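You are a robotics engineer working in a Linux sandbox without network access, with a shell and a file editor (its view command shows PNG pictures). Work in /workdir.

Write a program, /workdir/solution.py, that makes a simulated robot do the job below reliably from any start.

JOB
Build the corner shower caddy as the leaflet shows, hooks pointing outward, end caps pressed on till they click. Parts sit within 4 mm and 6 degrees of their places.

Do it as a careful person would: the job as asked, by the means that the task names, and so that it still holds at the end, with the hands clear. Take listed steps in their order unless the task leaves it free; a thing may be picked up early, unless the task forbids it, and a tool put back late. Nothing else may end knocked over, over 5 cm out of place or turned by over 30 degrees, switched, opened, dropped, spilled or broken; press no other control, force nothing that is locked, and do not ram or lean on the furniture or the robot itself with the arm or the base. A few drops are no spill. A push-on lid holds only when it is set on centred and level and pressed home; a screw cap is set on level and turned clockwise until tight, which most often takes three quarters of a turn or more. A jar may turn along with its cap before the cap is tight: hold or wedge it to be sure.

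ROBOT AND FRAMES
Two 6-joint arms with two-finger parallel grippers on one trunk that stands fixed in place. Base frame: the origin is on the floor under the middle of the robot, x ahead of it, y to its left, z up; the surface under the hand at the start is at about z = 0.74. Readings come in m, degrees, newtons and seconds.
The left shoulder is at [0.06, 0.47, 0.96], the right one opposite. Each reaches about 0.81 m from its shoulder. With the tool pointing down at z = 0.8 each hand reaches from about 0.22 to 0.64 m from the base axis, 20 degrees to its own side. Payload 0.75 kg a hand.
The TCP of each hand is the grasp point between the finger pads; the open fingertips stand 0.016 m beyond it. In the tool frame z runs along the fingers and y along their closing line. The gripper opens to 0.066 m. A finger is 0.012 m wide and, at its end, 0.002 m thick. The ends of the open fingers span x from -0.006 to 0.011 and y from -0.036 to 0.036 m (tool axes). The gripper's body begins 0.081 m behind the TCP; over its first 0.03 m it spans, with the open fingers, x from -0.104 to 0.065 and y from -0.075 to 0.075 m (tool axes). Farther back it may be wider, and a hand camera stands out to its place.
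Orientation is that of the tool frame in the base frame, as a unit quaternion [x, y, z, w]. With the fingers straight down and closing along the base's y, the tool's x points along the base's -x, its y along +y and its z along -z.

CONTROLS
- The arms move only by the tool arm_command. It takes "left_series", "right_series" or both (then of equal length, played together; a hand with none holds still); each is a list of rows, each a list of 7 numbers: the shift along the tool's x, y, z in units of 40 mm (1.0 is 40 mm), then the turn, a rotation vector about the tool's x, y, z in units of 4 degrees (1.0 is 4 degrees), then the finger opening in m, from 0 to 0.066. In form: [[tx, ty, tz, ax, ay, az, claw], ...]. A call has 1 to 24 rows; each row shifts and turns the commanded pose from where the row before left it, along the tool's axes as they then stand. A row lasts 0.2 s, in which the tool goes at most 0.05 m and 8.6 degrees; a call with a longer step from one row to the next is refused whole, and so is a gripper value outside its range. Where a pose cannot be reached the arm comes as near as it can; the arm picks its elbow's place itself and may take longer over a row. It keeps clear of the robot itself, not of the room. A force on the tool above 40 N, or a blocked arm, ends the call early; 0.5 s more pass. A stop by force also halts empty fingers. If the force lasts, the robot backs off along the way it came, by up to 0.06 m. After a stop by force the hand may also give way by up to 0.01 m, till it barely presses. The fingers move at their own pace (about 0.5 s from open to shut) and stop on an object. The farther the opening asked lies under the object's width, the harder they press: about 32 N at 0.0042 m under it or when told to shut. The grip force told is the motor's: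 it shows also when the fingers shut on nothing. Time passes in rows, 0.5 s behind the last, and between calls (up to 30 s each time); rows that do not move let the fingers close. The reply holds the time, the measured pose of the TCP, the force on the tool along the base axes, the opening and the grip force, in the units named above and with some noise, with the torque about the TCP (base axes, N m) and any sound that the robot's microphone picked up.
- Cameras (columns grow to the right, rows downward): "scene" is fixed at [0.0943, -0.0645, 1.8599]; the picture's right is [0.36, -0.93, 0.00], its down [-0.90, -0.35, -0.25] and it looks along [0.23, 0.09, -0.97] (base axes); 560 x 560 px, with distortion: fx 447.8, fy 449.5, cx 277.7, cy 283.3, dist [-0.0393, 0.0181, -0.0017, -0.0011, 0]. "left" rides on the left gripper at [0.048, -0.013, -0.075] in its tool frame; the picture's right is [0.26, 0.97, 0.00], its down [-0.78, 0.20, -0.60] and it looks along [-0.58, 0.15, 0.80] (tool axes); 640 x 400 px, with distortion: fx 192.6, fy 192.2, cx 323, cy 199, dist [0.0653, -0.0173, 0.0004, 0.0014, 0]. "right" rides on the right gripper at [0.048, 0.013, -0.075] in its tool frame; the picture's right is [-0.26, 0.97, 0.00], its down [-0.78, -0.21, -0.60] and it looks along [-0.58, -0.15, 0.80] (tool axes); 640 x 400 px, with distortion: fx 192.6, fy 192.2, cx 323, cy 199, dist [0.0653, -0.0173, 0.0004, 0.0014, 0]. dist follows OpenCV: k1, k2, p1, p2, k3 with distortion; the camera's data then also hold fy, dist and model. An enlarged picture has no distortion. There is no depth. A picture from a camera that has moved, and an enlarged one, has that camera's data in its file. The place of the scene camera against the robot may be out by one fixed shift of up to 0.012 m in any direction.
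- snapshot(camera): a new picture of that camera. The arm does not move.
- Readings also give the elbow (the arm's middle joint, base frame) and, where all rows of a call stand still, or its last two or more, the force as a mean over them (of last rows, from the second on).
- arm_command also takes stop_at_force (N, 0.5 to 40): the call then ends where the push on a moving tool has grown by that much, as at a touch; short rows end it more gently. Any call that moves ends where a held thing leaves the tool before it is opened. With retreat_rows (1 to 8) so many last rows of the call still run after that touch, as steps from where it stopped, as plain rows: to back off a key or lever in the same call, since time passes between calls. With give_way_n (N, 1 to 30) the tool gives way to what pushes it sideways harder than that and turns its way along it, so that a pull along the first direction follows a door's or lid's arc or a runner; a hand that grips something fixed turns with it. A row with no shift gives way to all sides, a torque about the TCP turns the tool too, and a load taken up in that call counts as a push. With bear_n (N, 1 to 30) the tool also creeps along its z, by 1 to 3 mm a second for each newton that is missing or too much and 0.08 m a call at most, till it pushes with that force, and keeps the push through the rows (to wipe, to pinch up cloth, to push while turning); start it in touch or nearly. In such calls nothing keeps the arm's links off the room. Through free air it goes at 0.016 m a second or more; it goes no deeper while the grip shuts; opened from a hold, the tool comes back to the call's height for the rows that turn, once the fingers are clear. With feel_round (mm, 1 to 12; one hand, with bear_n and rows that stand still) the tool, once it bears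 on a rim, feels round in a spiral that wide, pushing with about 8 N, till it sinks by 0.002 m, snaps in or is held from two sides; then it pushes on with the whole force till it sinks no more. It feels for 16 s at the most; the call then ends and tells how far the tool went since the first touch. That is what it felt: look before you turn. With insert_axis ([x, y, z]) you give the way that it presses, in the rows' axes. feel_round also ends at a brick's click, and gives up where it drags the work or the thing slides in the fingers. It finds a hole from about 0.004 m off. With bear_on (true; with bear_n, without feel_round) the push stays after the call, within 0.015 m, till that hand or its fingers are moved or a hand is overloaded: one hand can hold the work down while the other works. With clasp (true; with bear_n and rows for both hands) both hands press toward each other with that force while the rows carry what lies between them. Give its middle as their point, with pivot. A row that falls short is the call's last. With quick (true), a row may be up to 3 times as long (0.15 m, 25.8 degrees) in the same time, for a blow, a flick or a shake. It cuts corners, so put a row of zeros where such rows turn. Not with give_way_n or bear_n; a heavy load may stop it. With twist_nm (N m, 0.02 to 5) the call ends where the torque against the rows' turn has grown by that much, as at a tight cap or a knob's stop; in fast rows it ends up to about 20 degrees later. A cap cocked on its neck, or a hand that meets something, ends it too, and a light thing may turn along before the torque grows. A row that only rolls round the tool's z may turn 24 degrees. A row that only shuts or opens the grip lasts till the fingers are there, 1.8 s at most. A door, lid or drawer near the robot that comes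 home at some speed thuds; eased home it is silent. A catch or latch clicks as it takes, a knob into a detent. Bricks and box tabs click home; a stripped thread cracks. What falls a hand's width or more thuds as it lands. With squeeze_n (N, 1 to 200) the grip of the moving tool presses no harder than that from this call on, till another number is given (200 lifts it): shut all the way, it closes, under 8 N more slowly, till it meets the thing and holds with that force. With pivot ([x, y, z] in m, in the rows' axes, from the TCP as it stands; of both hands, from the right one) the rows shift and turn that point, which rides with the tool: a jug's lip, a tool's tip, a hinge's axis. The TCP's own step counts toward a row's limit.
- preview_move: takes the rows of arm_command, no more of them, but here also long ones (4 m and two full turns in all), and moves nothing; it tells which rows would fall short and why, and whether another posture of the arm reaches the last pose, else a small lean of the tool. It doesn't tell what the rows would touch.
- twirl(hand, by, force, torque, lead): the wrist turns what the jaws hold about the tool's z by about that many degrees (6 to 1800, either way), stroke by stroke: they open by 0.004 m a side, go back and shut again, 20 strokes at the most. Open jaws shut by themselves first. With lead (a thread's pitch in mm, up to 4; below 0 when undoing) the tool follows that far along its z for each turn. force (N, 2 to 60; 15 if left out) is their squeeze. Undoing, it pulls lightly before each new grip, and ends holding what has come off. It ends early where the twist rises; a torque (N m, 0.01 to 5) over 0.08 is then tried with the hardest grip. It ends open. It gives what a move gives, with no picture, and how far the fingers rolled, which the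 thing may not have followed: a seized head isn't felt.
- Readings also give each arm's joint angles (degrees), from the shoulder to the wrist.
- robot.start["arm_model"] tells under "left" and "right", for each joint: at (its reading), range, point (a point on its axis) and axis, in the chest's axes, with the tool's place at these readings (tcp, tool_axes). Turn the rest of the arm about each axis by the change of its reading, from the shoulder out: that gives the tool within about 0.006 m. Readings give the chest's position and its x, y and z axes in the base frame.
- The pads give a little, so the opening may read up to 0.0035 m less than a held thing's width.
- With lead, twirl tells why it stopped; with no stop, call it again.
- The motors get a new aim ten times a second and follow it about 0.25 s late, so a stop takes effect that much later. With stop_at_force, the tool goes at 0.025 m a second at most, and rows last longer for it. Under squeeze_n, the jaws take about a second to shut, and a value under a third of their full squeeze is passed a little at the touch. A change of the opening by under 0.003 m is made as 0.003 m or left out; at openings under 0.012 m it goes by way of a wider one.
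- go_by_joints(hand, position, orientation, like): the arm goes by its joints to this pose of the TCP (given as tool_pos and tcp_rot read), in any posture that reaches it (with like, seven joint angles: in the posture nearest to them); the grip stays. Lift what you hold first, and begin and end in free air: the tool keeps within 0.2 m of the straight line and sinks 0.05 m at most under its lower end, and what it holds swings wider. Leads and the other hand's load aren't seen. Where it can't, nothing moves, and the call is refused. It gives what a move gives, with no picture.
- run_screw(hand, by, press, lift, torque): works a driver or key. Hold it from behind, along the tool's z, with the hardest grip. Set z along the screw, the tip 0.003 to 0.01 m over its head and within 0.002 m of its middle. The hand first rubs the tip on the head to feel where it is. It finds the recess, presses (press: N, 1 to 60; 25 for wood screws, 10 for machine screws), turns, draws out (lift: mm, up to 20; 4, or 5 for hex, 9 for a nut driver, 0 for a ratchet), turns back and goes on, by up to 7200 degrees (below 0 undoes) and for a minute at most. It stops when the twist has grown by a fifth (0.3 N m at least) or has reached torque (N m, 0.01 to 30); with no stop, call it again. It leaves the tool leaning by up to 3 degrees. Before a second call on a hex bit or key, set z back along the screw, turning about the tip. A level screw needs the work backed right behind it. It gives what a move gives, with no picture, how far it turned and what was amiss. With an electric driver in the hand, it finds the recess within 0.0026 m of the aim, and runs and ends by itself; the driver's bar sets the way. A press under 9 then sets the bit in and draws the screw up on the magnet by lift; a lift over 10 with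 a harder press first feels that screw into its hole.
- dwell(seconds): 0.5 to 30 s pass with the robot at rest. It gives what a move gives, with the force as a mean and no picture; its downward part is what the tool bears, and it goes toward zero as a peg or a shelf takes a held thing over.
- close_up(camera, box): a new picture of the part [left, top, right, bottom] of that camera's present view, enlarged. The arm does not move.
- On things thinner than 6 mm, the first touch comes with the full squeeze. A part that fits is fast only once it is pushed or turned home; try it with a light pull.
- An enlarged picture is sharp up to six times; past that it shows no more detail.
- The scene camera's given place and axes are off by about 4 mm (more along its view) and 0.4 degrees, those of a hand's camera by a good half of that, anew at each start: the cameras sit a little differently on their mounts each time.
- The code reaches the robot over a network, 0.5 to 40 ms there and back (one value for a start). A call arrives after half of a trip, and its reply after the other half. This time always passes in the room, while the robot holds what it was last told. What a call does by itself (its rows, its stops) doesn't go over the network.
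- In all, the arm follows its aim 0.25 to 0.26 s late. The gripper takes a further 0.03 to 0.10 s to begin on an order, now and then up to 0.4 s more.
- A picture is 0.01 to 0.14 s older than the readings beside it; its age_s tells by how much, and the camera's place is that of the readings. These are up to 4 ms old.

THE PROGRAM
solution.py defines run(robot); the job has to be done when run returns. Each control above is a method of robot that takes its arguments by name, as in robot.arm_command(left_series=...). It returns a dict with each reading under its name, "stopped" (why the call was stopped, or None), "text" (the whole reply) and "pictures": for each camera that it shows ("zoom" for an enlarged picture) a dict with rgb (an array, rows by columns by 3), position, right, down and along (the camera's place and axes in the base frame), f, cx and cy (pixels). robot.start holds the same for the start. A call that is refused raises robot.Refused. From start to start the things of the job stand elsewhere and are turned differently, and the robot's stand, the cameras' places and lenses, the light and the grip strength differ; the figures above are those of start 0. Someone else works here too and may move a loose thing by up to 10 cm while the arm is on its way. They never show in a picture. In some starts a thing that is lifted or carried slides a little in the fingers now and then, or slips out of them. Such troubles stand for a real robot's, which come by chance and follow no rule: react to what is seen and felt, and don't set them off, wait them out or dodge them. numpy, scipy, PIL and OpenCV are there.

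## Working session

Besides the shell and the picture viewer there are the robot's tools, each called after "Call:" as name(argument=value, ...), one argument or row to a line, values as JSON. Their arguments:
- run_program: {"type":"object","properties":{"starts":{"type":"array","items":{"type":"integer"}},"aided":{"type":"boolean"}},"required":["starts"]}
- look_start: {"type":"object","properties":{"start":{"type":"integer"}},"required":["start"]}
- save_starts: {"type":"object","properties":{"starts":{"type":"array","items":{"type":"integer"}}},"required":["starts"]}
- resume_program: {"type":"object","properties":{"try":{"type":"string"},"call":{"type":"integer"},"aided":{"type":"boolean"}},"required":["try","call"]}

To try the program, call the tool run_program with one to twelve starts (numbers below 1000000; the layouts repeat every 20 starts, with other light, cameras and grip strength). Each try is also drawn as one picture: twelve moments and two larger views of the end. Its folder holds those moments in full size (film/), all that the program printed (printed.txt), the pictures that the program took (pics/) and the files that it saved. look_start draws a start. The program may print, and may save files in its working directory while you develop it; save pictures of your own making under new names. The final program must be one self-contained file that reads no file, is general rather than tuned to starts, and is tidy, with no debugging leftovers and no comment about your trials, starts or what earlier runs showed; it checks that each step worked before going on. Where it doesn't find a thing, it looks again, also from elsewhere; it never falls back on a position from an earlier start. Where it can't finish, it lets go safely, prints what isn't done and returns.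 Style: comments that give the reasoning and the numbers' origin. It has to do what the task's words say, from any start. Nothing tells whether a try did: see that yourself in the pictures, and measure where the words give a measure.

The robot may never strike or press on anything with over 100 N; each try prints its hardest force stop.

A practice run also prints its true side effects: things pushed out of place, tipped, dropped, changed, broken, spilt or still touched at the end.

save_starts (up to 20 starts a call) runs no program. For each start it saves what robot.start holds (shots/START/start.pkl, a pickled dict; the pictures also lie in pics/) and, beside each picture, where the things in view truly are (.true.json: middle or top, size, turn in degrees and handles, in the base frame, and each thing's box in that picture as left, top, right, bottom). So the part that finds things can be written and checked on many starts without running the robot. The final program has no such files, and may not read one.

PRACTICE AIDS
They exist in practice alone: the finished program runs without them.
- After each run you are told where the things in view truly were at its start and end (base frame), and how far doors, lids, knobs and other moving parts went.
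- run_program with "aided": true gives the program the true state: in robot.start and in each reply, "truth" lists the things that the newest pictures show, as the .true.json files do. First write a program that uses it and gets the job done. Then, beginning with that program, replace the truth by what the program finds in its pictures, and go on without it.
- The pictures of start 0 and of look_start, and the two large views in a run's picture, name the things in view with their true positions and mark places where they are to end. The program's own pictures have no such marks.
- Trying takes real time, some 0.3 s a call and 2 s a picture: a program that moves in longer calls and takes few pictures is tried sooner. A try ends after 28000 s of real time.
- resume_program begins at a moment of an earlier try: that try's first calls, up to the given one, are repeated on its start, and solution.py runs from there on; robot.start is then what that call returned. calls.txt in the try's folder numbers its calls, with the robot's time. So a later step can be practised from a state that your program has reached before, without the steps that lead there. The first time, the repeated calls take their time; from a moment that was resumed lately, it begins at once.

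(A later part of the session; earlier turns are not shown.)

View /tmp/m.jpg

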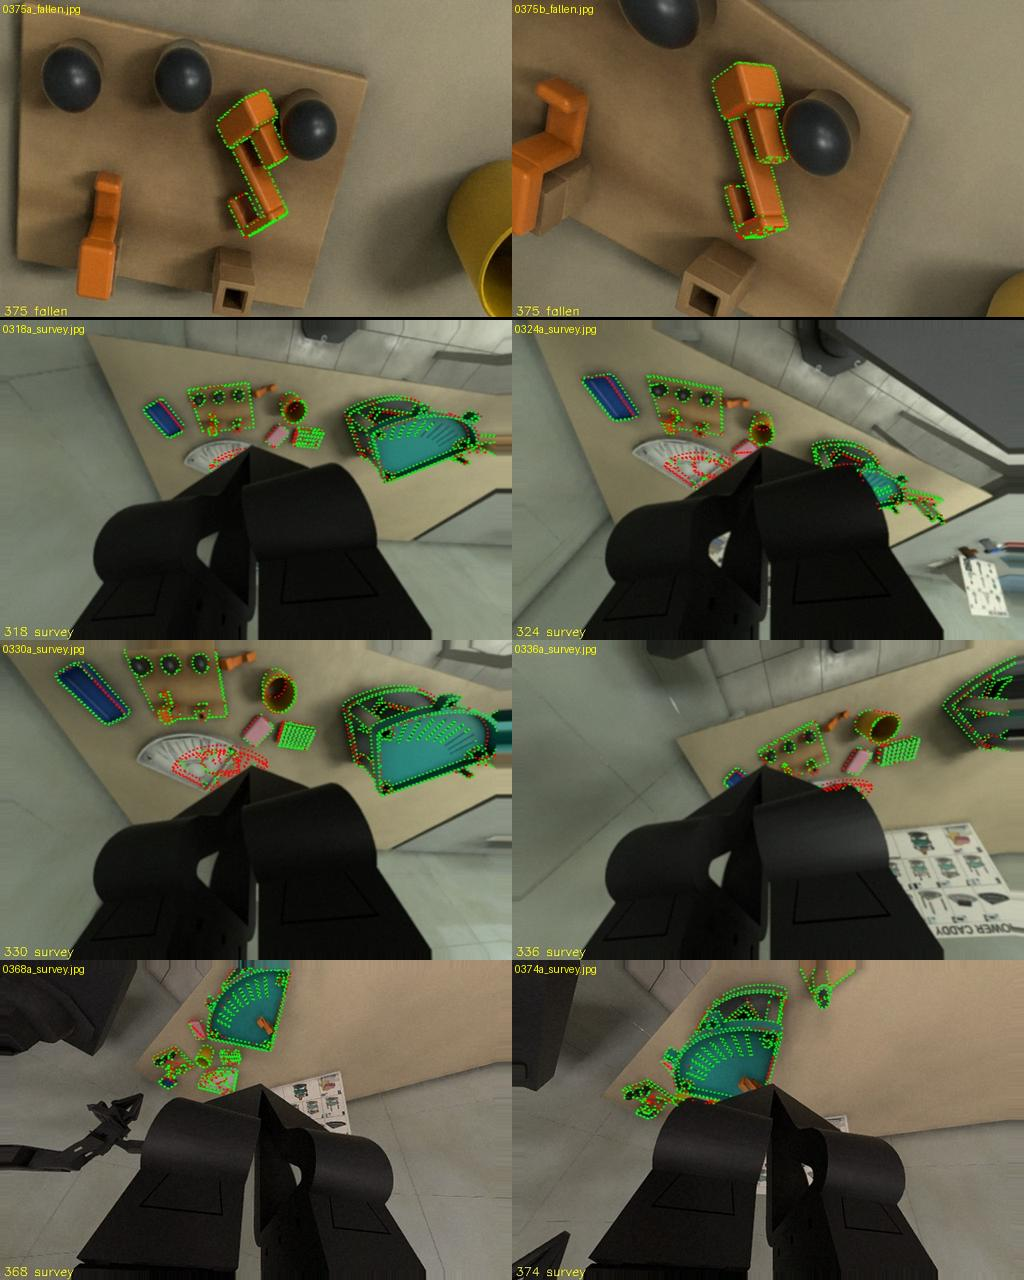

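```bash
cd /workdir && wc -l dev/s*.py && cat dev/s4_arm.py
```

```text
   185 dev/s1_geom.py
   151 dev/s2_parts.py
   354 dev/s3_vision.py
   199 dev/s4_arm.py
   590 dev/s5_world.py
   696 dev/s6_task.py
    24 dev/seq.py
    11 dev/slips.py
     5 dev/sub.py
  2215 total


# ---------------------------------------------------------------------------
# The arms. Joints, in degrees: waist, shoulder, elbow, forearm roll, wrist, tool roll
# ---------------------------------------------------------------------------

# Link lengths from robot.start["arm_model"]. The elbow sits a little ahead of the upper arm.
LINKS = [np.eye(4), np.eye(4), shift(59.55, 0, 300), shift(z=300), np.eye(4), shift(z=199.7)]
AXES = "zyyzyz"
UPPER_ARM, FOREARM, HAND_LENGTH, CRANK = 0.30585, 0.3, 0.1997, 11.227
# The joints' ranges, kept off the straight elbow and the straight wrist, and the narrower ones to plan in.
ENDS = np.array([[-170, -100, 19, -172, 5, -172], [170, 69, 175, 172, 123, 172]])
LOWEST, HIGHEST = np.array([-120, -60, 30, -150, 18, -160]), np.array([120, 66, 165, 150, 118, 160])
# Friction leaves each joint this far short of its aim, and it gives like a spring (N m / rad).
# Both come from the readings while a joint is swept to and fro, or pressed against the table.
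LAG = np.array([0.2, 0.85, 0.22, 0.22, 0.2, 0.3])
STIFFNESS = np.array([50.0, 250.0, 340.0, 12.0, 110.0, 6.0])
# How far the true hand may be from the read one, as pictures from many postures show. Lasting:
# each joint's zero, the shoulder's place and the tool's seat. Passing: what changes with posture.
LASTING = np.r_[np.array([0.7, 0.2, 0.2, 2, 1.5, 2.5]) * DEG, np.array([4.5, 2.5, 1]) * MM, spread(0.5, 0.5, 0.4, 0.2)]
PASSING = spread(1, 1, 0.2, 0.2)
WIDE_OPEN, EMPTY = 66.0, 0.8  # mm; a tray's wall, the thinnest thing held, reads about 2


class Mishap(Exception):
    """A step went wrong in a way that another go may mend."""


class Arm:
    def __init__(self, robot, side, estimate):
        self.robot, self.side = robot, side
        self.shoulder = np.array([0.06, 0.47 if side == "left" else -0.47, 0.96])
        self.hand = Body(estimate, HAND, unknowns=len(LASTING) + len(PASSING))
        self.hand.loosen(np.r_[LASTING, PASSING])
        self.fingers = Body(estimate, parent=self.hand, unknowns=0)
        self.camera, self.grip = Body(estimate), Body(estimate)
        self.q, self.width, self.held, self.hold, self.snaps = np.zeros(6), None, None, None, 0
        self.read(robot.start)
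        picture = robot.start["pictures"][side]
        axes = Rotation.from_matrix(np.transpose([picture[axis] for axis in ("right", "down", "along")]))
        self.camera.put(self.hand, pose(picture["position"], axes.as_matrix()), np.zeros(6))
        self.grip.put(self.hand, self.hand.T @ PINCH, np.zeros(6))
        # The robot is sent aim = wish + trim + lag, the lag on the side to which each joint last went.
        self.sent, self.wish, self.trim, self.heading = self.hand.anchor, self.q, np.zeros(6), np.zeros(6)
        self.opening = WIDE_OPEN

    def halted(self, why):
        """After a stop, or a row that fell short, the robot aims at where it has got to."""
        self.sent, self.wish, self.trim, self.heading = self.hand.anchor, self.q, np.zeros(6), np.zeros(6)
        return Mishap(f"the {self.side} arm {why}")

    def frames(self, q):
        frames = [pose(self.shoulder)]
        for link, axis, angle in zip(LINKS, AXES, q):
            frames.append(frames[-1] @ link @ turn(axis, angle))
        return frames[1:]

    def jacobian(self, q):
        """Shift and turn of the tool, in its own axes, for a radian of each joint."""
        frames = self.frames(q)
        joints = [inv(frames[-1]) @ frame for frame in frames]
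        axes = np.array([joint[:3, "xyz".index(axis)] for joint, axis in zip(joints, AXES)])
        return np.c_[np.cross([joint[:3, 3] for joint in joints], axes), axes].T

    def solve(self, T):
        """Joint angles, elbow up, at which the tool reads T. Out of reach the elbow comes out nearly straight."""
        wrist = T[:3, 3] - HAND_LENGTH * T[:3, 2] - self.shoulder
        span = np.clip(length(wrist), 0.02, UPPER_ARM + FOREARM - 2.5 * MM)
        waist = np.arctan2(wrist[1], wrist[0]) / DEG
        lean = (np.arctan2(length(wrist[:2]), wrist[2])
                - np.arccos((UPPER_ARM ** 2 + span ** 2 - FOREARM ** 2) / (2 * UPPER_ARM * span))) / DEG
        bend = np.arccos((span ** 2 - UPPER_ARM ** 2 - FOREARM ** 2) / (2 * UPPER_ARM * FOREARM)) / DEG
        R = turn("y", -lean - bend) @ turn("z", -waist) @ T
        hand = np.arctan2([R[1, 2], length(R[:2, 2]), R[2, 1]], [R[0, 2], R[2, 2], -R[2, 0]]) / DEG
        return np.r_[waist, lean - CRANK, bend + CRANK, hand]

    def error_basis(self, q):
        shoulder = np.r_[self.frames(q)[-1][:3, :3].T, np.zeros((3, 3))]
        return np.c_[self.jacobian(q), shoulder, np.eye(6), np.eye(6)]

    def joints_for(self, T):
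        """Joint angles at which the tool truly is at T."""
        q = self.solve(T @ inv(self.hand.offset))
        for _ in range(2):
            q = self.solve(T @ inv(from_vector(self.error_basis(q) @ self.hand.estimate.state[self.hand.slot])))
        return q

    def clearance(self, q, opening=WIDE_OPEN):
        """The gap (mm) between the hand and the robot's stand or the room. The stand is a beam with a round
        foot for each arm, as large as preview_move has them. Beyond the ends of the table may be a wall."""
        x, y, z = apply(self.frames(q)[-1], np.r_[HAND_CLOUD, finger_cloud(opening)[::4]]).T
        feet = np.hypot(x - self.shoulder[0], np.abs(y) - abs(self.shoulder[1])) - 0.107
        return np.min([np.maximum(x - 0.174, z - 0.829), np.maximum(feet, z - 0.888), 0.71 - np.abs(y)]) / MM

    def ease(self, T):
        """Degrees left to the nearest joint limit at T; below zero it cannot be taken."""
        q = self.joints_for(T)
        return min((q - LOWEST).min(), (HIGHEST - q).min())

    def bearing(self, point):
        """The direction from the shoulder to a point, in degrees."""
        return np.arctan2(point[1] - self.shoulder[1], point[0] - self.shoulder[0]) / DEG

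    def tool_for(self, T):
        """Where the tool has to be for what it holds to be at T."""
        return T @ inv(self.held.T) @ self.hand.T

    @property
    def load_point(self):
        """The origin of what is held, in the tool's axes."""
        return (inv(self.hand.T) @ self.held.T)[:3, 3]

    def read(self, reply):
        self.hand.anchor = pose(reply[self.side + "_tool_pos"],
                                Rotation.from_quat(reply[self.side + "_tcp_rot"]).as_matrix())
        q = self.solve(self.hand.anchor)
        # What was learnt about the passing errors wears off as the joints travel.
        keep = np.exp(-0.02 - length(q - self.q) / 60)
        self.hand.fade(np.r_[np.ones(len(LASTING)), np.full(len(PASSING), keep)], np.r_[LASTING, PASSING])
        self.q, self.hand.basis = q, self.error_basis(q)
        width = reply[self.side + "_grip_width"] / MM
        if width != self.width:
            self.width, self.fingers.solids = width, finger_solids(width)
        self.snaps += "snap" in reply["text"]
        self.reply = reply

    def follow(self, path, opening=None):
        """Go through these joint angles, one row for each."""
        self.opening = self.opening if opening is None else float(np.clip(opening, 0, WIDE_OPEN))
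        rows = []
        for q in path:
            self.heading = np.clip(self.heading + (q - self.wish) / 0.1, -1, 1)
            self.wish = q
            aim = self.frames(np.clip(q + self.trim + LAG * self.heading, *ENDS))[-1]
            step = to_vector(inv(self.sent) @ aim)
            pieces = 1 + int(max(length(step[:3]) / 0.048, length(step[3:]) / (8.3 * DEG)))
            for left in range(pieces, 0, -1):
                step = to_vector(inv(self.sent) @ aim) / left
                self.sent = self.sent @ from_vector(step)
                rows.append([*(step[:3] / 0.04).tolist(), *(step[3:] / (4 * DEG)).tolist(), self.opening * MM])
        for first in range(0, len(rows), 24):
            try:
                self.read(self.robot.arm_command(**{self.side + "_series": rows[first:first + 24]}))
            except self.robot.Refused as refusal:
                raise self.halted(f"was refused a move: {refusal}") from refusal
            if self.reply["stopped"]:
                raise self.halted(self.reply["stopped"])
            if "out of reach" in self.reply["text"]:
                raise self.halted("fell short")
            if self.held and self.width < EMPTY:
                raise Mishap(f"the {self.held.name} has left the fingers")

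    def set_fingers(self, opening):
        self.follow([self.wish] * 2, opening)

    def line(self, start, end, spacing):
        """Joint angles every so many mm along the tool's straight way. A joint that comes to its end stays there."""
        shares = np.linspace(0, 1, 2 + int(length(end[:3, 3] - start[:3, 3]) / MM / spacing))
        path = np.array([self.joints_for(between(start, end, share)) for share in shares])
        return np.clip(np.unwrap(path * DEG, axis=0) / DEG, *ENDS)

    def go(self, stops, pace, opening=None):
        """Move through these joint angles, pace (mm) in a row, and ease off at both ends."""
        stops = np.array([self.wish, *stops])
        tools = [self.frames(q)[-1] for q in stops]
        legs = [max(length(a[:3, 3] - b[:3, 3]) / MM, 5 * np.abs(p - q).max(), 1e-3)
                for a, b, p, q in zip(tools, tools[1:], stops, stops[1:])]
        marks = np.r_[0, np.cumsum(legs)]
        rows = int(np.ceil(marks[-1] / pace + min(1.5, marks[-1] / pace / 2)))
        speed = np.minimum(np.minimum(np.arange(1, rows + 1), np.arange(rows, 0, -1)), 2.5)
        along = np.cumsum(speed) / speed.sum() * marks[-1]
        self.follow(np.transpose([np.interp(along, marks, angles) for angles in stops.T]), opening)

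    def miss(self, T, point):
        """How far (mm) a point given in the tool's axes is from where the tool at T would have it."""
        return (apply(self.hand.T, point) - apply(T, point)) / MM

    def settle(self, T, point, within=0.8, fresh=True):
        """Bring a point of the tool to its place. Friction stops the joints at much the same spot
        each time they come the same way, so come down a few times and trim the aim by the mean miss."""
        q, inward = self.joints_for(T), -np.sign(self.shoulder[1])
        rise = self.joints_for(lifted(T, 14)) - q
        back = np.where(np.abs(rise) > 0.7, rise, 0.7 * np.array([inward, -1, -1, inward, 1, inward]))
        for gain in (1.0 if fresh else 0.4, 0.6, 0.4, 0.3, 0.3, 0.3):
            self.follow([q + share * back for share in (0.5, 1, 0.6, 0.3, 0.1, 0)])
            self.trim += gain * np.clip(q - self.q, -3, 3)
            miss = self.miss(T, point)
            if gain < 1 and length(miss[:2]) < within and abs(miss[2]) < 1.5:
                break
        # Joints that need not move for the way down rest best in the middle of their friction.
        self.heading[[0, 3, 5]] *= np.abs(rise[[0, 3, 5]]) > 0.3

    def slide(self, T, pace=8.0):
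        """Move straight to T."""
        self.go(self.line(self.frames(self.wish)[-1] @ self.hand.offset, T, 15)[1:], pace)

    def relax(self):
        """Stop pushing: wish for the place where the arm is."""
        self.follow([(self.wish + self.q) / 2, self.q])
```

```bash
cd /workdir && sed -n 1,330p dev/s5_world.py
```

```text
# ---------------------------------------------------------------------------
# The table top: what lies where, as the cameras on the hands tell it
# ---------------------------------------------------------------------------

class Thing(Body):
    """A part of the kit or a holder. It looks the same after a turn by its period (0: any turn)."""

    def __init__(self, estimate, name, solids, period=360):
        super().__init__(estimate, solids)
        self.name, self.period = name, period
        self.cloud = surface(solids, 4)
        # What catches the eye: the whole thing, but of a steel leg only its dark spigot.
        self.colour = next(solid.colour for solid in solids if solid.colour is not STEEL)
        self.mark = surface([solid for solid in solids if solid.colour is self.colour], 4)
        self.height = max(solid.vertices[:, 2].max() for solid in solids) / MM
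        self.likenesses = [turn("z", angle) for angle in range(0, 360, period or 15)]
        self.known = self.fallen = False
        self.seats = []  # (parent, pose) where it was last taken from and was to go
        self.loosen(np.zeros(6))

    def loosen(self, sigma):
        """A thing's doubt is given along the room's axes, however it lies."""
        R = np.kron(np.eye(2), self.T[:3, :3])
        self.estimate.cov[self.slot, self.slot] += R.T @ np.diag(sigma ** 2 + 1e-12) @ R

    def rests(self):
        """The ways it can stand or lie, upright first: on a face of its hull from which any lean lifts its middle."""
        middle, found = self.cloud.mean(0), []
        hull = ConvexHull(np.concatenate([solid.vertices for solid in self.solids]) - middle)
        leans = np.array([(turn("z", angle) @ turn("x", 15))[:3, 2] for angle in range(0, 360, 30)])
        for *down, depth in sorted(hull.equations, key=lambda plane: (plane[2] > -0.999, -plane[3])):
            if any(apply(turned, down) @ rest[2, :3] < -0.8 for rest in found for turned in self.likenesses):
                continue
            R = Rotation.align_vectors([-UP], [down])[0].as_matrix()
            steady = (hull.points @ R.T @ leans.T).min(0).max() < depth + 0.1 * MM
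            twin = self.name == "soap" and down[2] > 0.5  # it is the same both ways up
            if steady and not twin and (depth > -0.04 or not found):
                found.append(pose(-depth * UP - R @ middle, R))
        return found


def deviation(thing, T, goal):
    """How far a thing at T is from a goal: sideways and up or down in mm, and its lean and turn in degrees."""
    error = inv(goal) @ T
    return np.abs([length(error[:2, 3]) / MM, error[2, 3] / MM, tilt_of(error),
                   wrap(yaw_of(error), thing.period) if thing.period else 0.0])


def aimed(point, heading, tilt):
    """The tool at a point, its fingers leaning from straight down towards the heading by the tilt.
    The camera is then behind and under the fingers."""
    return pose(point) @ turn("z", heading) @ turn("y", 180 - tilt)


def room(obstacles, points, most=25.0):
    """The gap (mm) between these points and the obstacles or the table."""
    gap = obstacles.query(points, distance_upper_bound=most * MM)[0].min()
    return min(gap / MM, (points[:, 2].min() - TABLE_Z) / MM, most)


def outline(view, bodies, colour=None):
    """A mask of the pixels that the bodies cover, or only their parts that have about the given colour."""
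    mask = np.zeros(view.valid.shape, np.uint8)
    for body in bodies:
        T = inv(view.T) @ body.T
        for solid in body.solids:
            corners = apply(T, solid.vertices)
            corners = view.pixels(corners[corners[:, 2] > 2 * MM])
            if len(corners) > 2 and (colour is None or length(tone(solid.colour) - tone(colour)) < 0.55):
                cv2.fillConvexPoly(mask, cv2.convexHull(np.round(corners).astype(np.int32)), 1)
    return mask > 0


def resemblance(contrast, colour):
    """0 to 1: how well tones, taken against that of the table, suit a colour."""
    weight = np.array([0.5, 1, 1])  # brightness changes with the light, hue much less
    wanted = (tone(0.9 * np.array(colour)) - tone(TABLE_COLOUR)) * weight
    return np.clip(1.2 - length(contrast * weight - wanted) ** 2 / (0.7 * wanted @ wanted), 0, 1)


CELL = 0.004
PLAN = np.stack(np.meshgrid(np.arange(0.15, 0.8, CELL), np.arange(-0.68, 0.68, CELL), [TABLE_Z],
                            indexing="ij"), -1)[:, :, 0]


def stencil(points):
    """The cells inside the outline round these points, in a patch that has the origin in its middle."""
    cells = np.round(points[:, 1::-1] / CELL).astype(np.int32)
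    reach = np.abs(cells).max() + 4
    return cv2.fillConvexPoly(np.zeros((2 * reach + 1,) * 2, np.uint8), cv2.convexHull(cells + reach), 1)


def footprint(points, margin):
    """The cells of the table's plan within a margin (mm) of the outline round these points."""
    outside = np.ones(PLAN.shape[:2], np.uint8)
    cells = np.round((points - PLAN[0, 0])[:, 1::-1] / CELL).astype(np.int32)
    cv2.fillConvexPoly(outside, cv2.convexHull(cells), 0)
    return cv2.distanceTransform(outside, cv2.DIST_L2, 5) * CELL <= margin * MM


class Bench:
    def __init__(self, robot):
        self.robot, self.estimate, self.things = robot, Estimate(), []
        self.left, self.right = self.arms = [Arm(robot, side, self.estimate) for side in ("left", "right")]
        self.hook_shelf = self.add("hook shelf", hook_shelf_solids())
        self.soap_shelf = self.add("soap shelf", soap_shelf_solids())
        self.base = self.add("base", base_solids())
        self.soap_pan = self.add("soap pan", pan_solids(85, 20, BLUE), 180)
        self.drip_pan = self.add("drip pan", pan_solids(110, 22, BLACK), 180)
        self.pot = self.add("brush pot", pot_solids(), 0)
        self.soap = self.add("soap", soap_solids(), 180)
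        self.grid = self.add("drain grid", grid_solids(), 180)
        self.board = self.add("board", board_solids())
        self.rack = self.add("rack", rack_solids(), 180)
        self.hooks = [self.add("hook", hook_solids()) for _ in range(2)]
        self.caps = [self.add("end cap", cap_solids(), 0) for _ in range(3)]
        self.long_legs = [self.add("long leg", leg_solids(LONG_LEG), 0) for _ in range(3)]
        self.short_legs = [self.add("short leg", leg_solids(SHORT_LEG), 0) for _ in range(3)]
        self.legs, self.holders = self.long_legs + self.short_legs, [self.board, self.rack]
        self.trays = [self.base, self.hook_shelf, self.soap_shelf]
        for thing, place in zip(self.hooks + self.caps, BOARD_HOOKS + BOARD_CAPS):
            thing.put(self.board, place, spread(1, 0.3, 0.5, 2))
        self.table, self.leads, self.tripod = np.zeros(PLAN.shape[:2], bool), [], Body(self.estimate)

    def add(self, *description):
        self.things.append(Thing(self.estimate, *description))
        return self.things[-1]

    def known(self):
        return [thing for thing in self.things if thing.known]

    def standing(self):
        return [thing for thing in self.known() if not any(thing.rides_on(arm.hand) for arm in self.arms)]

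    def other(self, arm):
        return self.left if arm is self.right else self.right

    def photo(self, arm):
        return View(self.robot.snapshot(camera=arm.side)["pictures"][arm.side], arm.camera)

    def close_up(self, arm, points, margin=12.0):
        """An enlarged picture that takes in these points and a margin (mm) round them."""
        lens = self.robot.start["pictures"][arm.side]
        size = np.array(lens["rgb"].shape[1::-1])
        points = apply(inv(arm.camera.T), points)
        depth = np.maximum(points[:, 2:], 0.03)
        pixels = np.clip(points[:, :2] / depth * lens["f"] + [lens["cx"], lens["cy"]], 0, size)
        rim = margin * MM * lens["f"] / np.median(depth)
        # Pictures are sharp up to six times.
        box = size * np.clip(np.max((np.ptp(pixels, 0) + 2 * rim) / size), 1 / 5, 0.8)
        corner = np.clip((pixels.min(0) + pixels.max(0) - box) / 2, 0, size - box)
        reply = self.robot.close_up(camera=arm.side, box=np.round(np.r_[corner, corner + box]).astype(int).tolist())
        return View(reply["pictures"]["zoom"], arm.camera)

    def sights(self, views, wanted):
        return [(view, list(wanted), self.known() + [arm.fingers for arm in self.arms]
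                 + [arm.hand for arm in self.arms if arm.camera is not view.camera]) for view in views]

    def support(self, views, things):
        """For each thing: the share of its expected edges that the views bear out, and their number."""
        found, count = sum(Lines(*sight, spacing=4.0).support() for sight in self.sights(views, things))
        return found / np.maximum(count, 1), count

    def agreement(self, views, *groups):
        """The share of a group's edges that is borne out; for several groups, the mean over those in view."""
        found, count = np.transpose([(share @ count, count.sum())
                                     for share, count in (self.support(views, group) for group in groups if group)])
        return np.average(found / (count + 4), weights=np.clip(count / 60, 0.01, 1))

    def match(self, views, wanted, *judged, reaches=(5, 2.5, 1.2), enough=0.78):
        """Fit the wanted things. While the judged ones agree badly, search for a better fit,
        by turns far and wide and close round the best so far."""
        sights, start = self.sights(views, wanted), self.estimate.save()
        self.estimate.fit(sights, reaches)
        most, best = self.agreement(views, *judged), self.estimate.save()
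        history = [most]  #D
        for boldness, farthest in ((1.2, np.inf), (2, 3), (2.2, np.inf), (2, 5), (2, 2)):
            if most > enough or (most < 0.3 and farthest < np.inf):
                continue
            self.estimate.restore(start)
            self.estimate.state = (start if farthest == np.inf else best)[0].copy()
            guess = self.estimate.search(sights, boldness, farthest)
            self.estimate.restore(start)
            self.estimate.fit(sights, reaches, guess)
            agreement = self.agreement(views, *judged)
            history.append(agreement)  #D
            if agreement > most:
                most, best = agreement, self.estimate.save()
        self.estimate.restore(best)
        # A poor fit may be a false one, so it leaves much of the doubt.
        self.estimate.cov += np.clip((0.85 - most) / 0.4, 0, 1) ** 2 * (start[1] - best[1])
        dev.note('   match', [getattr(t, 'name', 0) for t in judged[0]][:2], np.array(history))  #D
        return most

    def plan_view(self, view, image, height):
        """An image redrawn as seen from above, true to scale at a height over the table."""
        points = apply(inv(view.T), PLAN + height * UP)
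        pixels = np.where(points[..., 2:] > 0.05, np.clip(view.pixels(points), -9, 9999), -9)
        return cv2.remap(image.astype(np.float32), pixels.astype(np.float32), None, cv2.INTER_LINEAR)

    @staticmethod
    def well_seen(view, points):
        """Near enough, and seen steeply enough, to tell the small parts apart."""
        rays = view.T[:3, 3] - points
        return (length(rays) < 0.52) & (unit(rays)[..., 2] > 0.6)

    def contrast(self, view):
        """Each pixel's tone against that of the bare table, and which pixels nothing known covers."""
        free = view.valid & ~outline(view, self.sights([view], [])[0][2])
        tones = tone(view.slopes(0.8)[0])
        middle = (np.abs(PLAN[..., 0] - 0.48) < 0.16) & (np.abs(PLAN[..., 1]) < 0.55)
        middle &= self.plan_view(view, free, 0) > 0.99
        table = np.median(self.plan_view(view, tones, 0)[middle] if middle.any() else tones[free], 0)
        return tones - table, free

    def table_top(self):
        """The cells within the outline round all the bare table seen so far."""
        bare = cv2.morphologyEx(self.table.astype(np.uint8), cv2.MORPH_OPEN, np.ones((7, 7))) > 0
        return footprint(PLAN[bare], 10) if bare.any() else bare

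    def guesses(self, thing, view):
        """Patches on the table with the thing's colour and outline, and for each the poses that would suit it."""
        contrast, free = self.contrast(view)
        plan = self.plan_view(view, resemblance(contrast, thing.colour) * free, np.median(thing.cloud[:, 2]))
        near, found = self.well_seen(view, PLAN) & self.table_top(), []
        for T in (turn("z", yaw) for yaw in range(0, thing.period or 1, 12)):
            shape = stencil(apply(T, thing.cloud)).astype(np.float32)
            border = cv2.dilate(shape, np.ones((7, 7))) - shape
            response = cv2.filter2D(plan, -1, shape / shape.sum() - 0.7 * border / border.sum(),
                                    borderType=cv2.BORDER_CONSTANT)
            peaks = near & (response > 0.25) & (response == cv2.dilate(response, np.ones((15, 15))))
            found += [(value, pose(point) @ T) for value, point in zip(response[peaks], PLAN[peaks])]
        found.sort(key=lambda guess: -guess[0])
        patches = []
        for T in (T for value, T in found if value > 0.5 * found[0][0]):
            patch = next((patch for patch in patches if length(T[:3, 3] - patch[0][:3, 3]) < 0.05), None)
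            if patch is None:
                patches.append([T])
            elif len(patch) < 5 and all(deviation(thing, T, other)[2:].max() > 35 for other in patch):
                patch.append(T)
        dev.note('  guesses', thing.name, found and found[0][0], [(p[0][:2, 3], [round(yaw_of(T)) for T in p]) for p in patches[:3]])  #D
        return patches[:3]

    def group(self, thing):
        """A thing and all that stands on it."""
        return [other for other in self.things if other.rides_on(thing)]

    def lose(self, thing):
        """A thing is not where it should be. That is still the first place to look for it."""
        thing.put(None, thing.T, np.zeros(6))
        thing.fallen = thing not in (*self.holders, self.base)
        thing.seats = [(parent, T) for parent, T in thing.seats if parent and length((T - thing.T)[:2, 3]) < 0.05]
        self.leads.append((thing, np.r_[thing.T[:2, 3], max(TABLE_Z, thing.T[2, 3] - 0.04)]))
        self.mark_known(thing, False)

    def mark_known(self, thing, known=True):
        for member in self.group(thing):
            member.known = known

    def find(self, thing, arm, view):
        """Look for a thing anywhere in this wide view, and make sure of it in a close-up.
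        What looks right but is partly hidden is noted as a lead for a later look."""
        start, group = self.estimate.save(), self.group(thing)
        for patch in self.guesses(thing, view):
            fits = []
            for T in patch:
                thing.put(None, T, spread(80, 0.2, 0.1, 8))
                self.estimate.pin((view, group), 7)
                fits.append((self.match([view], group, group, reaches=(7, 4), enough=0.6), self.estimate.save()))
                self.estimate.restore(start)
            fits = [state for agreement, state in sorted(fits, key=lambda fit: -fit[0]) if agreement > 0.45]
            if fits and self.confirm(thing, arm, view, fits):
                return self.mark_known(thing)
            self.estimate.restore(start)

    def confirm(self, thing, arm, view, fits):
        self.estimate.restore(fits[0])
        group = self.group(thing)
        cloud = np.concatenate([apply(member.T, member.cloud[::3]) for member in group])
        pixels = view.pixels(apply(inv(view.T), cloud))
        columns, rows = pixels[view.inside(pixels)].astype(int).T
        if np.sum(~outline(view, [arm.fingers])[rows, columns]) < 0.95 * len(cloud):
            dev.note('   try lead', thing.name, thing.T[:2, 3])  #D
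            self.leads.append((thing, thing.T[:3, 3]))
            return False
        near, results = self.close_up(arm, cloud, 16), []
        for state in fits:
            self.estimate.restore(state)
            thing.loosen(spread(4, 0, 0, 3))
            results.append((self.match([near], self.known() + group, group), self.estimate.save()))
            if results[-1][0] > 0.75:
                break
        agreement, state = max(results, key=lambda result: result[0])
        self.estimate.restore(state)
        dev.note('   CONFIRM', thing.name, agreement, thing.T[:3, 3], round(tilt_of(thing.T)))  #D
        dev.show([near], self.known() + group, self, 'find')  #D
        # A true fit bears out about 0.85 of the edges, a look-alike up to 0.58. But the grid's fins
        # are faint from some sides, and a round thing fits many a blob.
        return agreement > (0.58 if thing is self.grid else 0.66 if thing.period else 0.73)

    def find_in_seat(self, thing, arm):
        """A thing that slips out over a seat mostly drops into it, upright or leaning."""
        start, (parent, T) = self.estimate.save(), thing.seats.pop()
        view = self.close_up(arm, apply(T, thing.cloud), 15 + thing.height / 4)
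        for doubt in (spread(1, 1.5, 1.5, 2), spread(4, 6, 5, 6), spread(3, 6, 14, 10)):
            thing.put(parent, T, doubt)
            self.match([view], self.known() + [thing], [thing], self.standing())
            dev.note('   SEAT', thing.name, self.agreement([view], [thing]), deviation(thing, thing.T, T))  #D
            dev.show([view], self.known() + [thing], self, 'seat')  #D
            if self.agreement([view], [thing]) > 0.7:
                return self.mark_known(thing)
            self.estimate.restore(start)

    def stray_patches(self, thing, view):
        """Points behind the patches of a thing's colour and size that nothing known accounts for."""
        everything = self.sights([view], [])[0][2]
        accounted = cv2.dilate(outline(view, everything, thing.colour).astype(np.uint8), np.ones((5, 5)))
        mask = resemblance(self.contrast(view)[0], thing.colour) > 0.9
        mask &= view.valid & (accounted == 0) & ~outline(view, [arm.fingers for arm in self.arms])
        mask = cv2.morphologyEx(mask.astype(np.uint8), cv2.MORPH_CLOSE, np.ones((5, 5)))
        _, _, stats, pixels = cv2.connectedComponentsWithStats(mask)
        rays = np.c_[(pixels - view.centre) / view.f, np.ones(len(pixels))] @ view.T[:3, :3].T
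        depth = np.minimum(cast(view, everything, pixels)[0], (view.T[2, 3] - TABLE_Z) / np.maximum(-rays[:, 2], 0.1))
        points = view.T[:3, 3] + depth[:, None] * rays
        size = np.sqrt(stats[:, cv2.CC_STAT_AREA]) * depth / view.f / np.ptp(thing.mark, 0).mean()
        points = points[(size > 0.35) & (size < 2.2) & (depth > 0.15) & self.well_seen(view, points)]
        away = length((points - thing.T[:3, 3])[:, :2])
        return points[np.argsort(away)][np.sort(away) < 0.4]
```

```bash
cd /workdir && sed -n 331,800p dev/s5_world.py
```

```text
    def tumbles(self, thing, views, point):
        """Of many ways in which a thing might lie or lean with its mark at a point, the few that suit the views best."""
        random, rests, mark = self.estimate.random, [np.eye(4), *thing.rests()], thing.mark.mean(0)
        shifts = random.normal(0, 1.5 * MM + np.ptp(thing.mark, 0).mean() / 10, (200, 3))

        def leant(T, degrees):
            middle = pose(apply(T, mark))
            return middle @ from_vector(np.r_[0, 0, 0, random.normal(0, degrees * DEG, 3)]) @ inv(middle) @ T

        def thrown(rest):
            T = leant(turn("z", random.uniform(0, 360)) @ rest, random.choice([2, 18]))
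            return pose(point - apply(T, mark)) @ T

        def rated(T):
            thing.put(None, T, np.zeros(6))
            scores = np.zeros(len(shifts))
            for lines in (Lines(view, [thing], spacing=8.0, probe=2.5) for view in views):
                if len(lines.points):
                    pixels = lines.pixels[:, None] + shifts @ lines.view.T[:3, :2] * lines.scale / MM
                    scores += lines.score(pixels, 4.5) / np.sqrt(len(pixels))
            # Where the pictures leave it open, a thing more likely rests than leans.
            steady = max(rest[2, :3] @ T[2, :3] for rest in rests)
            return scores.max() * (1 + 0.1 * steady ** 60), pose(shifts[scores.argmax()]) @ T

        found, best = [rated(thrown(rests[trial % len(rests)])) for trial in range(1000)], []
        for degrees in (0, 8, 4):
            found += [rated(leant(T, degrees)) for T in best for _ in range(15)]
            best = []
            for _, T in sorted(found, key=lambda guess: -guess[0]):
                if len(best) < 12 and all(deviation(thing, T, other)[2:].max() > 15 for other in best):
                    best.append(T)
        return best[:6]

    def find_fallen(self, thing, arm, view):
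        """A thing that has fallen may lie anyhow, and on anything. It takes two views to tell where and how."""
        size, camera = 1.3 * length(thing.cloud - thing.mark.mean(0)).max() / MM, view.T
        points = self.stray_patches(thing, view)[:2]
        for point, first in [(point, self.close_up(arm, point[None], size)) for point in points]:
            # The first view is tied to the nearest landmark, and so stays good while the hand moves on.
            landmark = min(self.standing(), key=lambda other: length(other.T[:3, 3] - point))
            self.tripod.put(landmark, camera, spread(1, 1, 0.1, 0.1))
            first.camera = self.tripod
            aside = min((point + [0, step, 0] for step in (0.15, -0.15)),
                        key=lambda aside: abs(aside[1]) - 3 * abs(aside[1] - camera[1, 3]))
            arm, view = self.glance(aside)
            crossings = [crossing(camera[:3, 3], point, view.T[:3, 3], other) for other in self.stray_patches(thing, view)]
            gap, middle = min(((gap, middle) for gap, middle in crossings if TABLE_Z - 0.01 < middle[2] < TABLE_Z + 0.28),
                              key=lambda option: option[0], default=(np.inf, None))
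            dev.note('   crossing', point, gap, middle)  #D
            if gap < 0.015 and self.make_out(thing, [first, self.close_up(arm, middle[None], size)], middle):
                return self.mark_known(thing)

    def make_out(self, thing, views, point):
        start, fits = self.estimate.save(), []
        for T in self.tumbles(thing, views, point):
            self.estimate.restore(start)
            thing.put(None, T, spread(10, 10, 10, 10))
            self.estimate.fit(self.sights(views, [thing]), (5, 4, 2.5, 1.2))
            (share,), (count,) = self.support(views, [thing])
            fits.append(((share - 0.5) * np.sqrt(count), self.estimate.save()))
        self.estimate.restore(max(fits, key=lambda fit: fit[0])[1])
        thing.loosen(spread(2, 2, 4, 4))
        agreement = self.match(views, self.known() + [thing], [thing])
        dev.note('   FALLEN', thing.name, agreement, thing.T[:3, 3], round(tilt_of(thing.T)), np.array([f[0] for f in fits]))  #D
        dev.show(views, [thing], self, 'fallen')  #D
        dev.compare(self, [thing])  #D
        if agreement > 0.73:
            return True
        self.estimate.restore(start)
        return False

    def locate(self, arm):
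        """Take a wide picture and work out from the known things where the hand truly is."""
        view, landmarks = self.photo(arm), self.standing()
        self.age()
        start = self.estimate.save()
        if landmarks and self.match([view], landmarks, landmarks, reaches=(7, 4, 2), enough=0.7) < 0.45:
            self.estimate.restore(start)
        any(t.fallen for t in self.missing()) and dev.snap(self, 'wide', (view, arm, self.missing(), dev.truth))  #D
        return view

    def inspect(self, thing, arms, more=np.zeros((0, 3)), others=()):
        """Take close looks at a thing, and at some more points, from these hands, and fit all that
        shows. The thing counts as much as all the given others. Returns the views."""
        views = [self.close_up(arm, np.r_[apply(thing.T, thing.cloud[::5]), more]) for arm in arms]
        self.age()
        dev.snap(self, 'look', (views, thing))  #D
        self.match(views, self.known(), [thing], [other for other in others if other is not thing], enough=0.72)
        return views

    def age(self):
        """Nothing is taken to stand quite still between two looks."""
        for thing in self.standing():
            thing.loosen(spread(0.1, 0.05, 0.05, 0.1) if thing.parent else spread(0.4, 0, 0, 0.2))

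    def retire(self, arm):
        """Draw the hand back to its own side, high over the table."""
        side = np.sign(arm.shoulder[1])
        T = aimed((0.34, side * 0.33, 1.03), -side * 27, 15)
        if length(T[:3, 3] - arm.hand.T[:3, 3]) > 0.04:
            self.travel(arm, T, may_ask=False)

    def glance(self, point, tilt=None, heading=None):
        """Look at a point from a third of a metre with the nearer hand, the more slantwise the farther
        off it is. Shut fingers leave the most of the picture free. Returns the arm and its view."""
        point = np.clip(point, [0.24, -0.56, TABLE_Z], [0.72, 0.56, TABLE_Z + 0.2])  # within both arms' reach
        arm = min(self.arms, key=lambda arm: (arm.held is not None, length(point - arm.shoulder)))
        tilt = tilt or np.clip(75 * (length((point - arm.shoulder)[:2]) - 0.25), 0, 45)
        T = aimed(point, arm.bearing(point) if heading is None else heading, tilt) @ shift(10, 0, -300)
        obstacles = self.obstacles()
        while room(obstacles, apply(T, np.r_[HAND_CLOUD, finger_cloud(0)])) < 20:
            T = lifted(T, 20)
        if length(self.other(arm).hand.T[:2, 3] - T[:2, 3]) < 0.35:
            self.retire(self.other(arm))
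        self.travel(arm, T, opening=0)
        return arm, self.locate(arm)

    def scan(self, point):
        """Note where the table shows round a point, and look there for whatever is missing."""
        arm, view = self.glance(np.array(point))
        contrast, free = self.contrast(view)
        plain = free & (np.abs(contrast[..., 0]) < 0.3) & (length(contrast[..., 1:]) < 0.06)
        self.table |= (self.plan_view(view, plain, 0) > 0.7) & self.well_seen(view, PLAN)
        for thing in self.missing():
            if thing.seats and length(thing.T[:2, 3] - point[:2]) < 0.1:
                self.find_in_seat(thing, arm)
            # The seat in the base could be taken for the drip pan itself.
            if not thing.known and (self.base.known or thing is not self.drip_pan):
                self.find(thing, arm, view)
        dev.show([view], self.known(), self, 'survey')  #D
        fallen = [thing for thing in self.missing() if thing.fallen]
        if fallen:
            self.find_fallen(min(fallen, key=lambda thing: length(thing.T[:3, 3] - point)), arm, view)

    def missing(self):
        return [thing for thing in self.things if not thing.known and not thing.parent
                and (thing.fallen or thing not in self.legs)]

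    def seek(self):
        """Follow the leads, then go over the whole table from there outwards, till nothing is missing."""
        stops = [np.array([x, y, TABLE_Z]) for x in (0.3, 0.42, 0.55) for y in (0.48, 0.27, 0.06, -0.06, -0.27, -0.48)]
        first, followed = self.leads[0][1] if self.leads else stops[0], []
        while self.missing():
            leads = [point for thing, point in self.leads
                     if not thing.known and all(length(point - done) > 0.03 for done in followed)]
            if not leads and not stops:
                raise Mishap("cannot find the " + ", ".join(thing.name for thing in self.missing()))
            stops.sort(key=lambda stop: length(stop - first))
            followed.append(leads[0] if leads else stops.pop(0))
            # A little chance keeps a second search from taking the same pictures as the first.
            self.scan(followed[-1] + self.estimate.random.uniform(-0.015, 0.015, 3))
        self.leads.clear()

    def calibrate(self, arm):
        """The fingers are always in the same place, and so tell how the camera sits on its mount."""
        wide = View(self.robot.start["pictures"][arm.side], arm.camera)
        cloud = finger_cloud(arm.width)
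        ends = self.close_up(arm, apply(arm.hand.T, cloud[cloud[:, 2] > -0.02]), 4)
        for view, doubt in ((wide, 3), (wide, 3), (ends, 1.5)):
            arm.camera.loosen(spread(doubt, doubt, 0, 0))
            self.match([view], [arm.fingers], [arm.fingers], reaches=(5, 3, 1.5), enough=0.95)
            dev.note('  CAL', arm.side, self.agreement([view], [arm.fingers]), self.estimate.state[arm.camera.slot][:3] / MM)  #D
        arm.camera.loosen(spread(0.3, 0.3, 0.2, 0.2))

    def survey(self):
        for arm in self.arms:
            self.calibrate(arm)
        for x, y in ((0.5, 0.31), (0.52, 0.02), (0.35, 0.15), (0.35, 0.45)):
            self.scan((x, y, TABLE_Z))
            self.scan((x, -y, TABLE_Z))
        self.seek()
        self.sort_legs()
        for thing in self.things:
            self.table |= footprint(apply(thing.T, thing.cloud), 8)

    def sort_legs(self):
        """Tell the long legs from the short ones by trying both shapes on each peg of the rack."""
        arm, _ = self.glance(self.rack.T[:3, 3] + 0.05 * UP, 30, 0)
        view = self.close_up(arm, apply(self.rack.T, [(x, 0, z) for x in (-0.135, 0.135) for z in (0, 0.134)]))
        self.match([view], self.known(), self.known())
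        doubt, start = spread(1.5, 0.3, 0.5, 0), self.estimate.save()

        def trial(leg, place):
            leg.put(self.rack, self.rack.T @ place, doubt)
            agreement = self.match([view], [leg], [leg], reaches=(4, 2), enough=0.0)
            self.estimate.restore(start)
            return agreement

        scores = np.array([[trial(self.long_legs[0], place), trial(self.short_legs[0], place)] for place in RACK_PLACES])
        dev.note('legs', scores.T)  #D
        if scores.max(1).min() < 0.55:
            self.lose(self.rack)
            raise Mishap("the legs are not where the rack should have them")
        for leg, number in zip(self.legs, np.argsort(scores[:, 1] - scores[:, 0])):
            leg.put(self.rack, self.rack.T @ RACK_PLACES[number], doubt)
            leg.known = True
        self.match([view], self.known(), self.legs, enough=0.0)
        dev.show([view], self.known(), self, 'legs')  #D
        dev.compare(self)  #D

    def forearm(self, arm, q):
        """Points along the axis of the forearm, which is 60 mm thick."""
        frames = arm.frames(q)
        return np.linspace(frames[2][:3, 3], frames[3][:3, 3], 16)

    def bulk(self, arm, T):
        """Clouds of points on an arm's hand and forearm, with its tool at T."""
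        forearm = self.forearm(arm, arm.joints_for(T))
        return [apply(T, np.r_[HAND_CLOUD, finger_cloud(arm.width)]),
                *(forearm + step for step in 0.03 * np.r_[np.eye(3), -np.eye(3)])]

    def obstacles(self, without=None, more=()):
        """A search tree over all that stands on the table, and over some more clouds of points."""
        clouds = [apply(thing.T, thing.cloud) for thing in self.standing() if thing is not without]
        return cKDTree(np.concatenate([np.zeros((0, 3)), *clouds, *more]))

    def travel(self, arm, T, opening=None, may_ask=True):
        """Rise, swing over at the least height that clears everything, and come down to T.
        If there is no such way, the other arm is asked to make room."""
        if arm.ease(T) < -8:
            raise Mishap(f"the {arm.side} arm cannot reach there")
        other, most, way = self.other(arm), -np.inf, None
        load = [apply(thing.T, thing.cloud) for thing in self.group(other.hand)]
        obstacles = self.obstacles(more=self.bulk(other, other.hand.T) + load)
        cloud = np.r_[HAND_CLOUD, finger_cloud(arm.width)[::3], finger_cloud(opening or arm.width)[::3]]
        if arm.held:
            cloud = np.r_[cloud, apply(inv(arm.hand.T) @ arm.held.T, arm.held.cloud[::4])]

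        def rise(start, height):
            top = pose(max(0.02, height - start[2, 3]) * UP) @ start
            inward = pose(0.01 * unit((arm.shoulder - start[:3, 3]) * [1, 1, 0]))
            for _ in range(15):
                if arm.joints_for(top)[2] < LOWEST[2]:
                    top = inward @ top
            return arm.line(start, top, 30)

        lowest = min(arm.hand.T[2, 3], T[2, 3])
        for height in np.arange(lowest, max(lowest + 0.01, 1.17), 0.025):
            up, down, least = rise(arm.hand.T, height), rise(T, height)[::-1], np.inf
            for q in np.linspace(up[-1], down[0], 2 + int(np.abs(up[-1] - down[0]).max() / 2.5)):
                least = min(least, room(obstacles, apply(arm.frames(q)[-1] @ arm.hand.offset, cloud)),
                            room(obstacles, self.forearm(arm, q), 60) - 30, arm.clearance(q))
                if least < most + 3:
                    break  # not worth the greater height
            else:
                most, way = least, [*up[1:], *down]
                via = height  #D
            if most > 19:
                break
        dev.note('  travel', arm.side, T[:3, 3], 'room', most, 'via', via, arm.joints_for(T).round())  #D
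        if most < 6 and may_ask:
            self.retire(other)
            return self.travel(arm, T, opening, may_ask=False)
        if most < 6:
            raise Mishap(f"no free way for the {arm.side} arm")
        arm.go(way, 24 if arm.held else 36, opening)
        # Sag and friction leave the hand up to 15 mm off.
        if length(arm.miss(T, PINCH[:3, 3])) > 30:
            raise arm.halted("did not get there")
```

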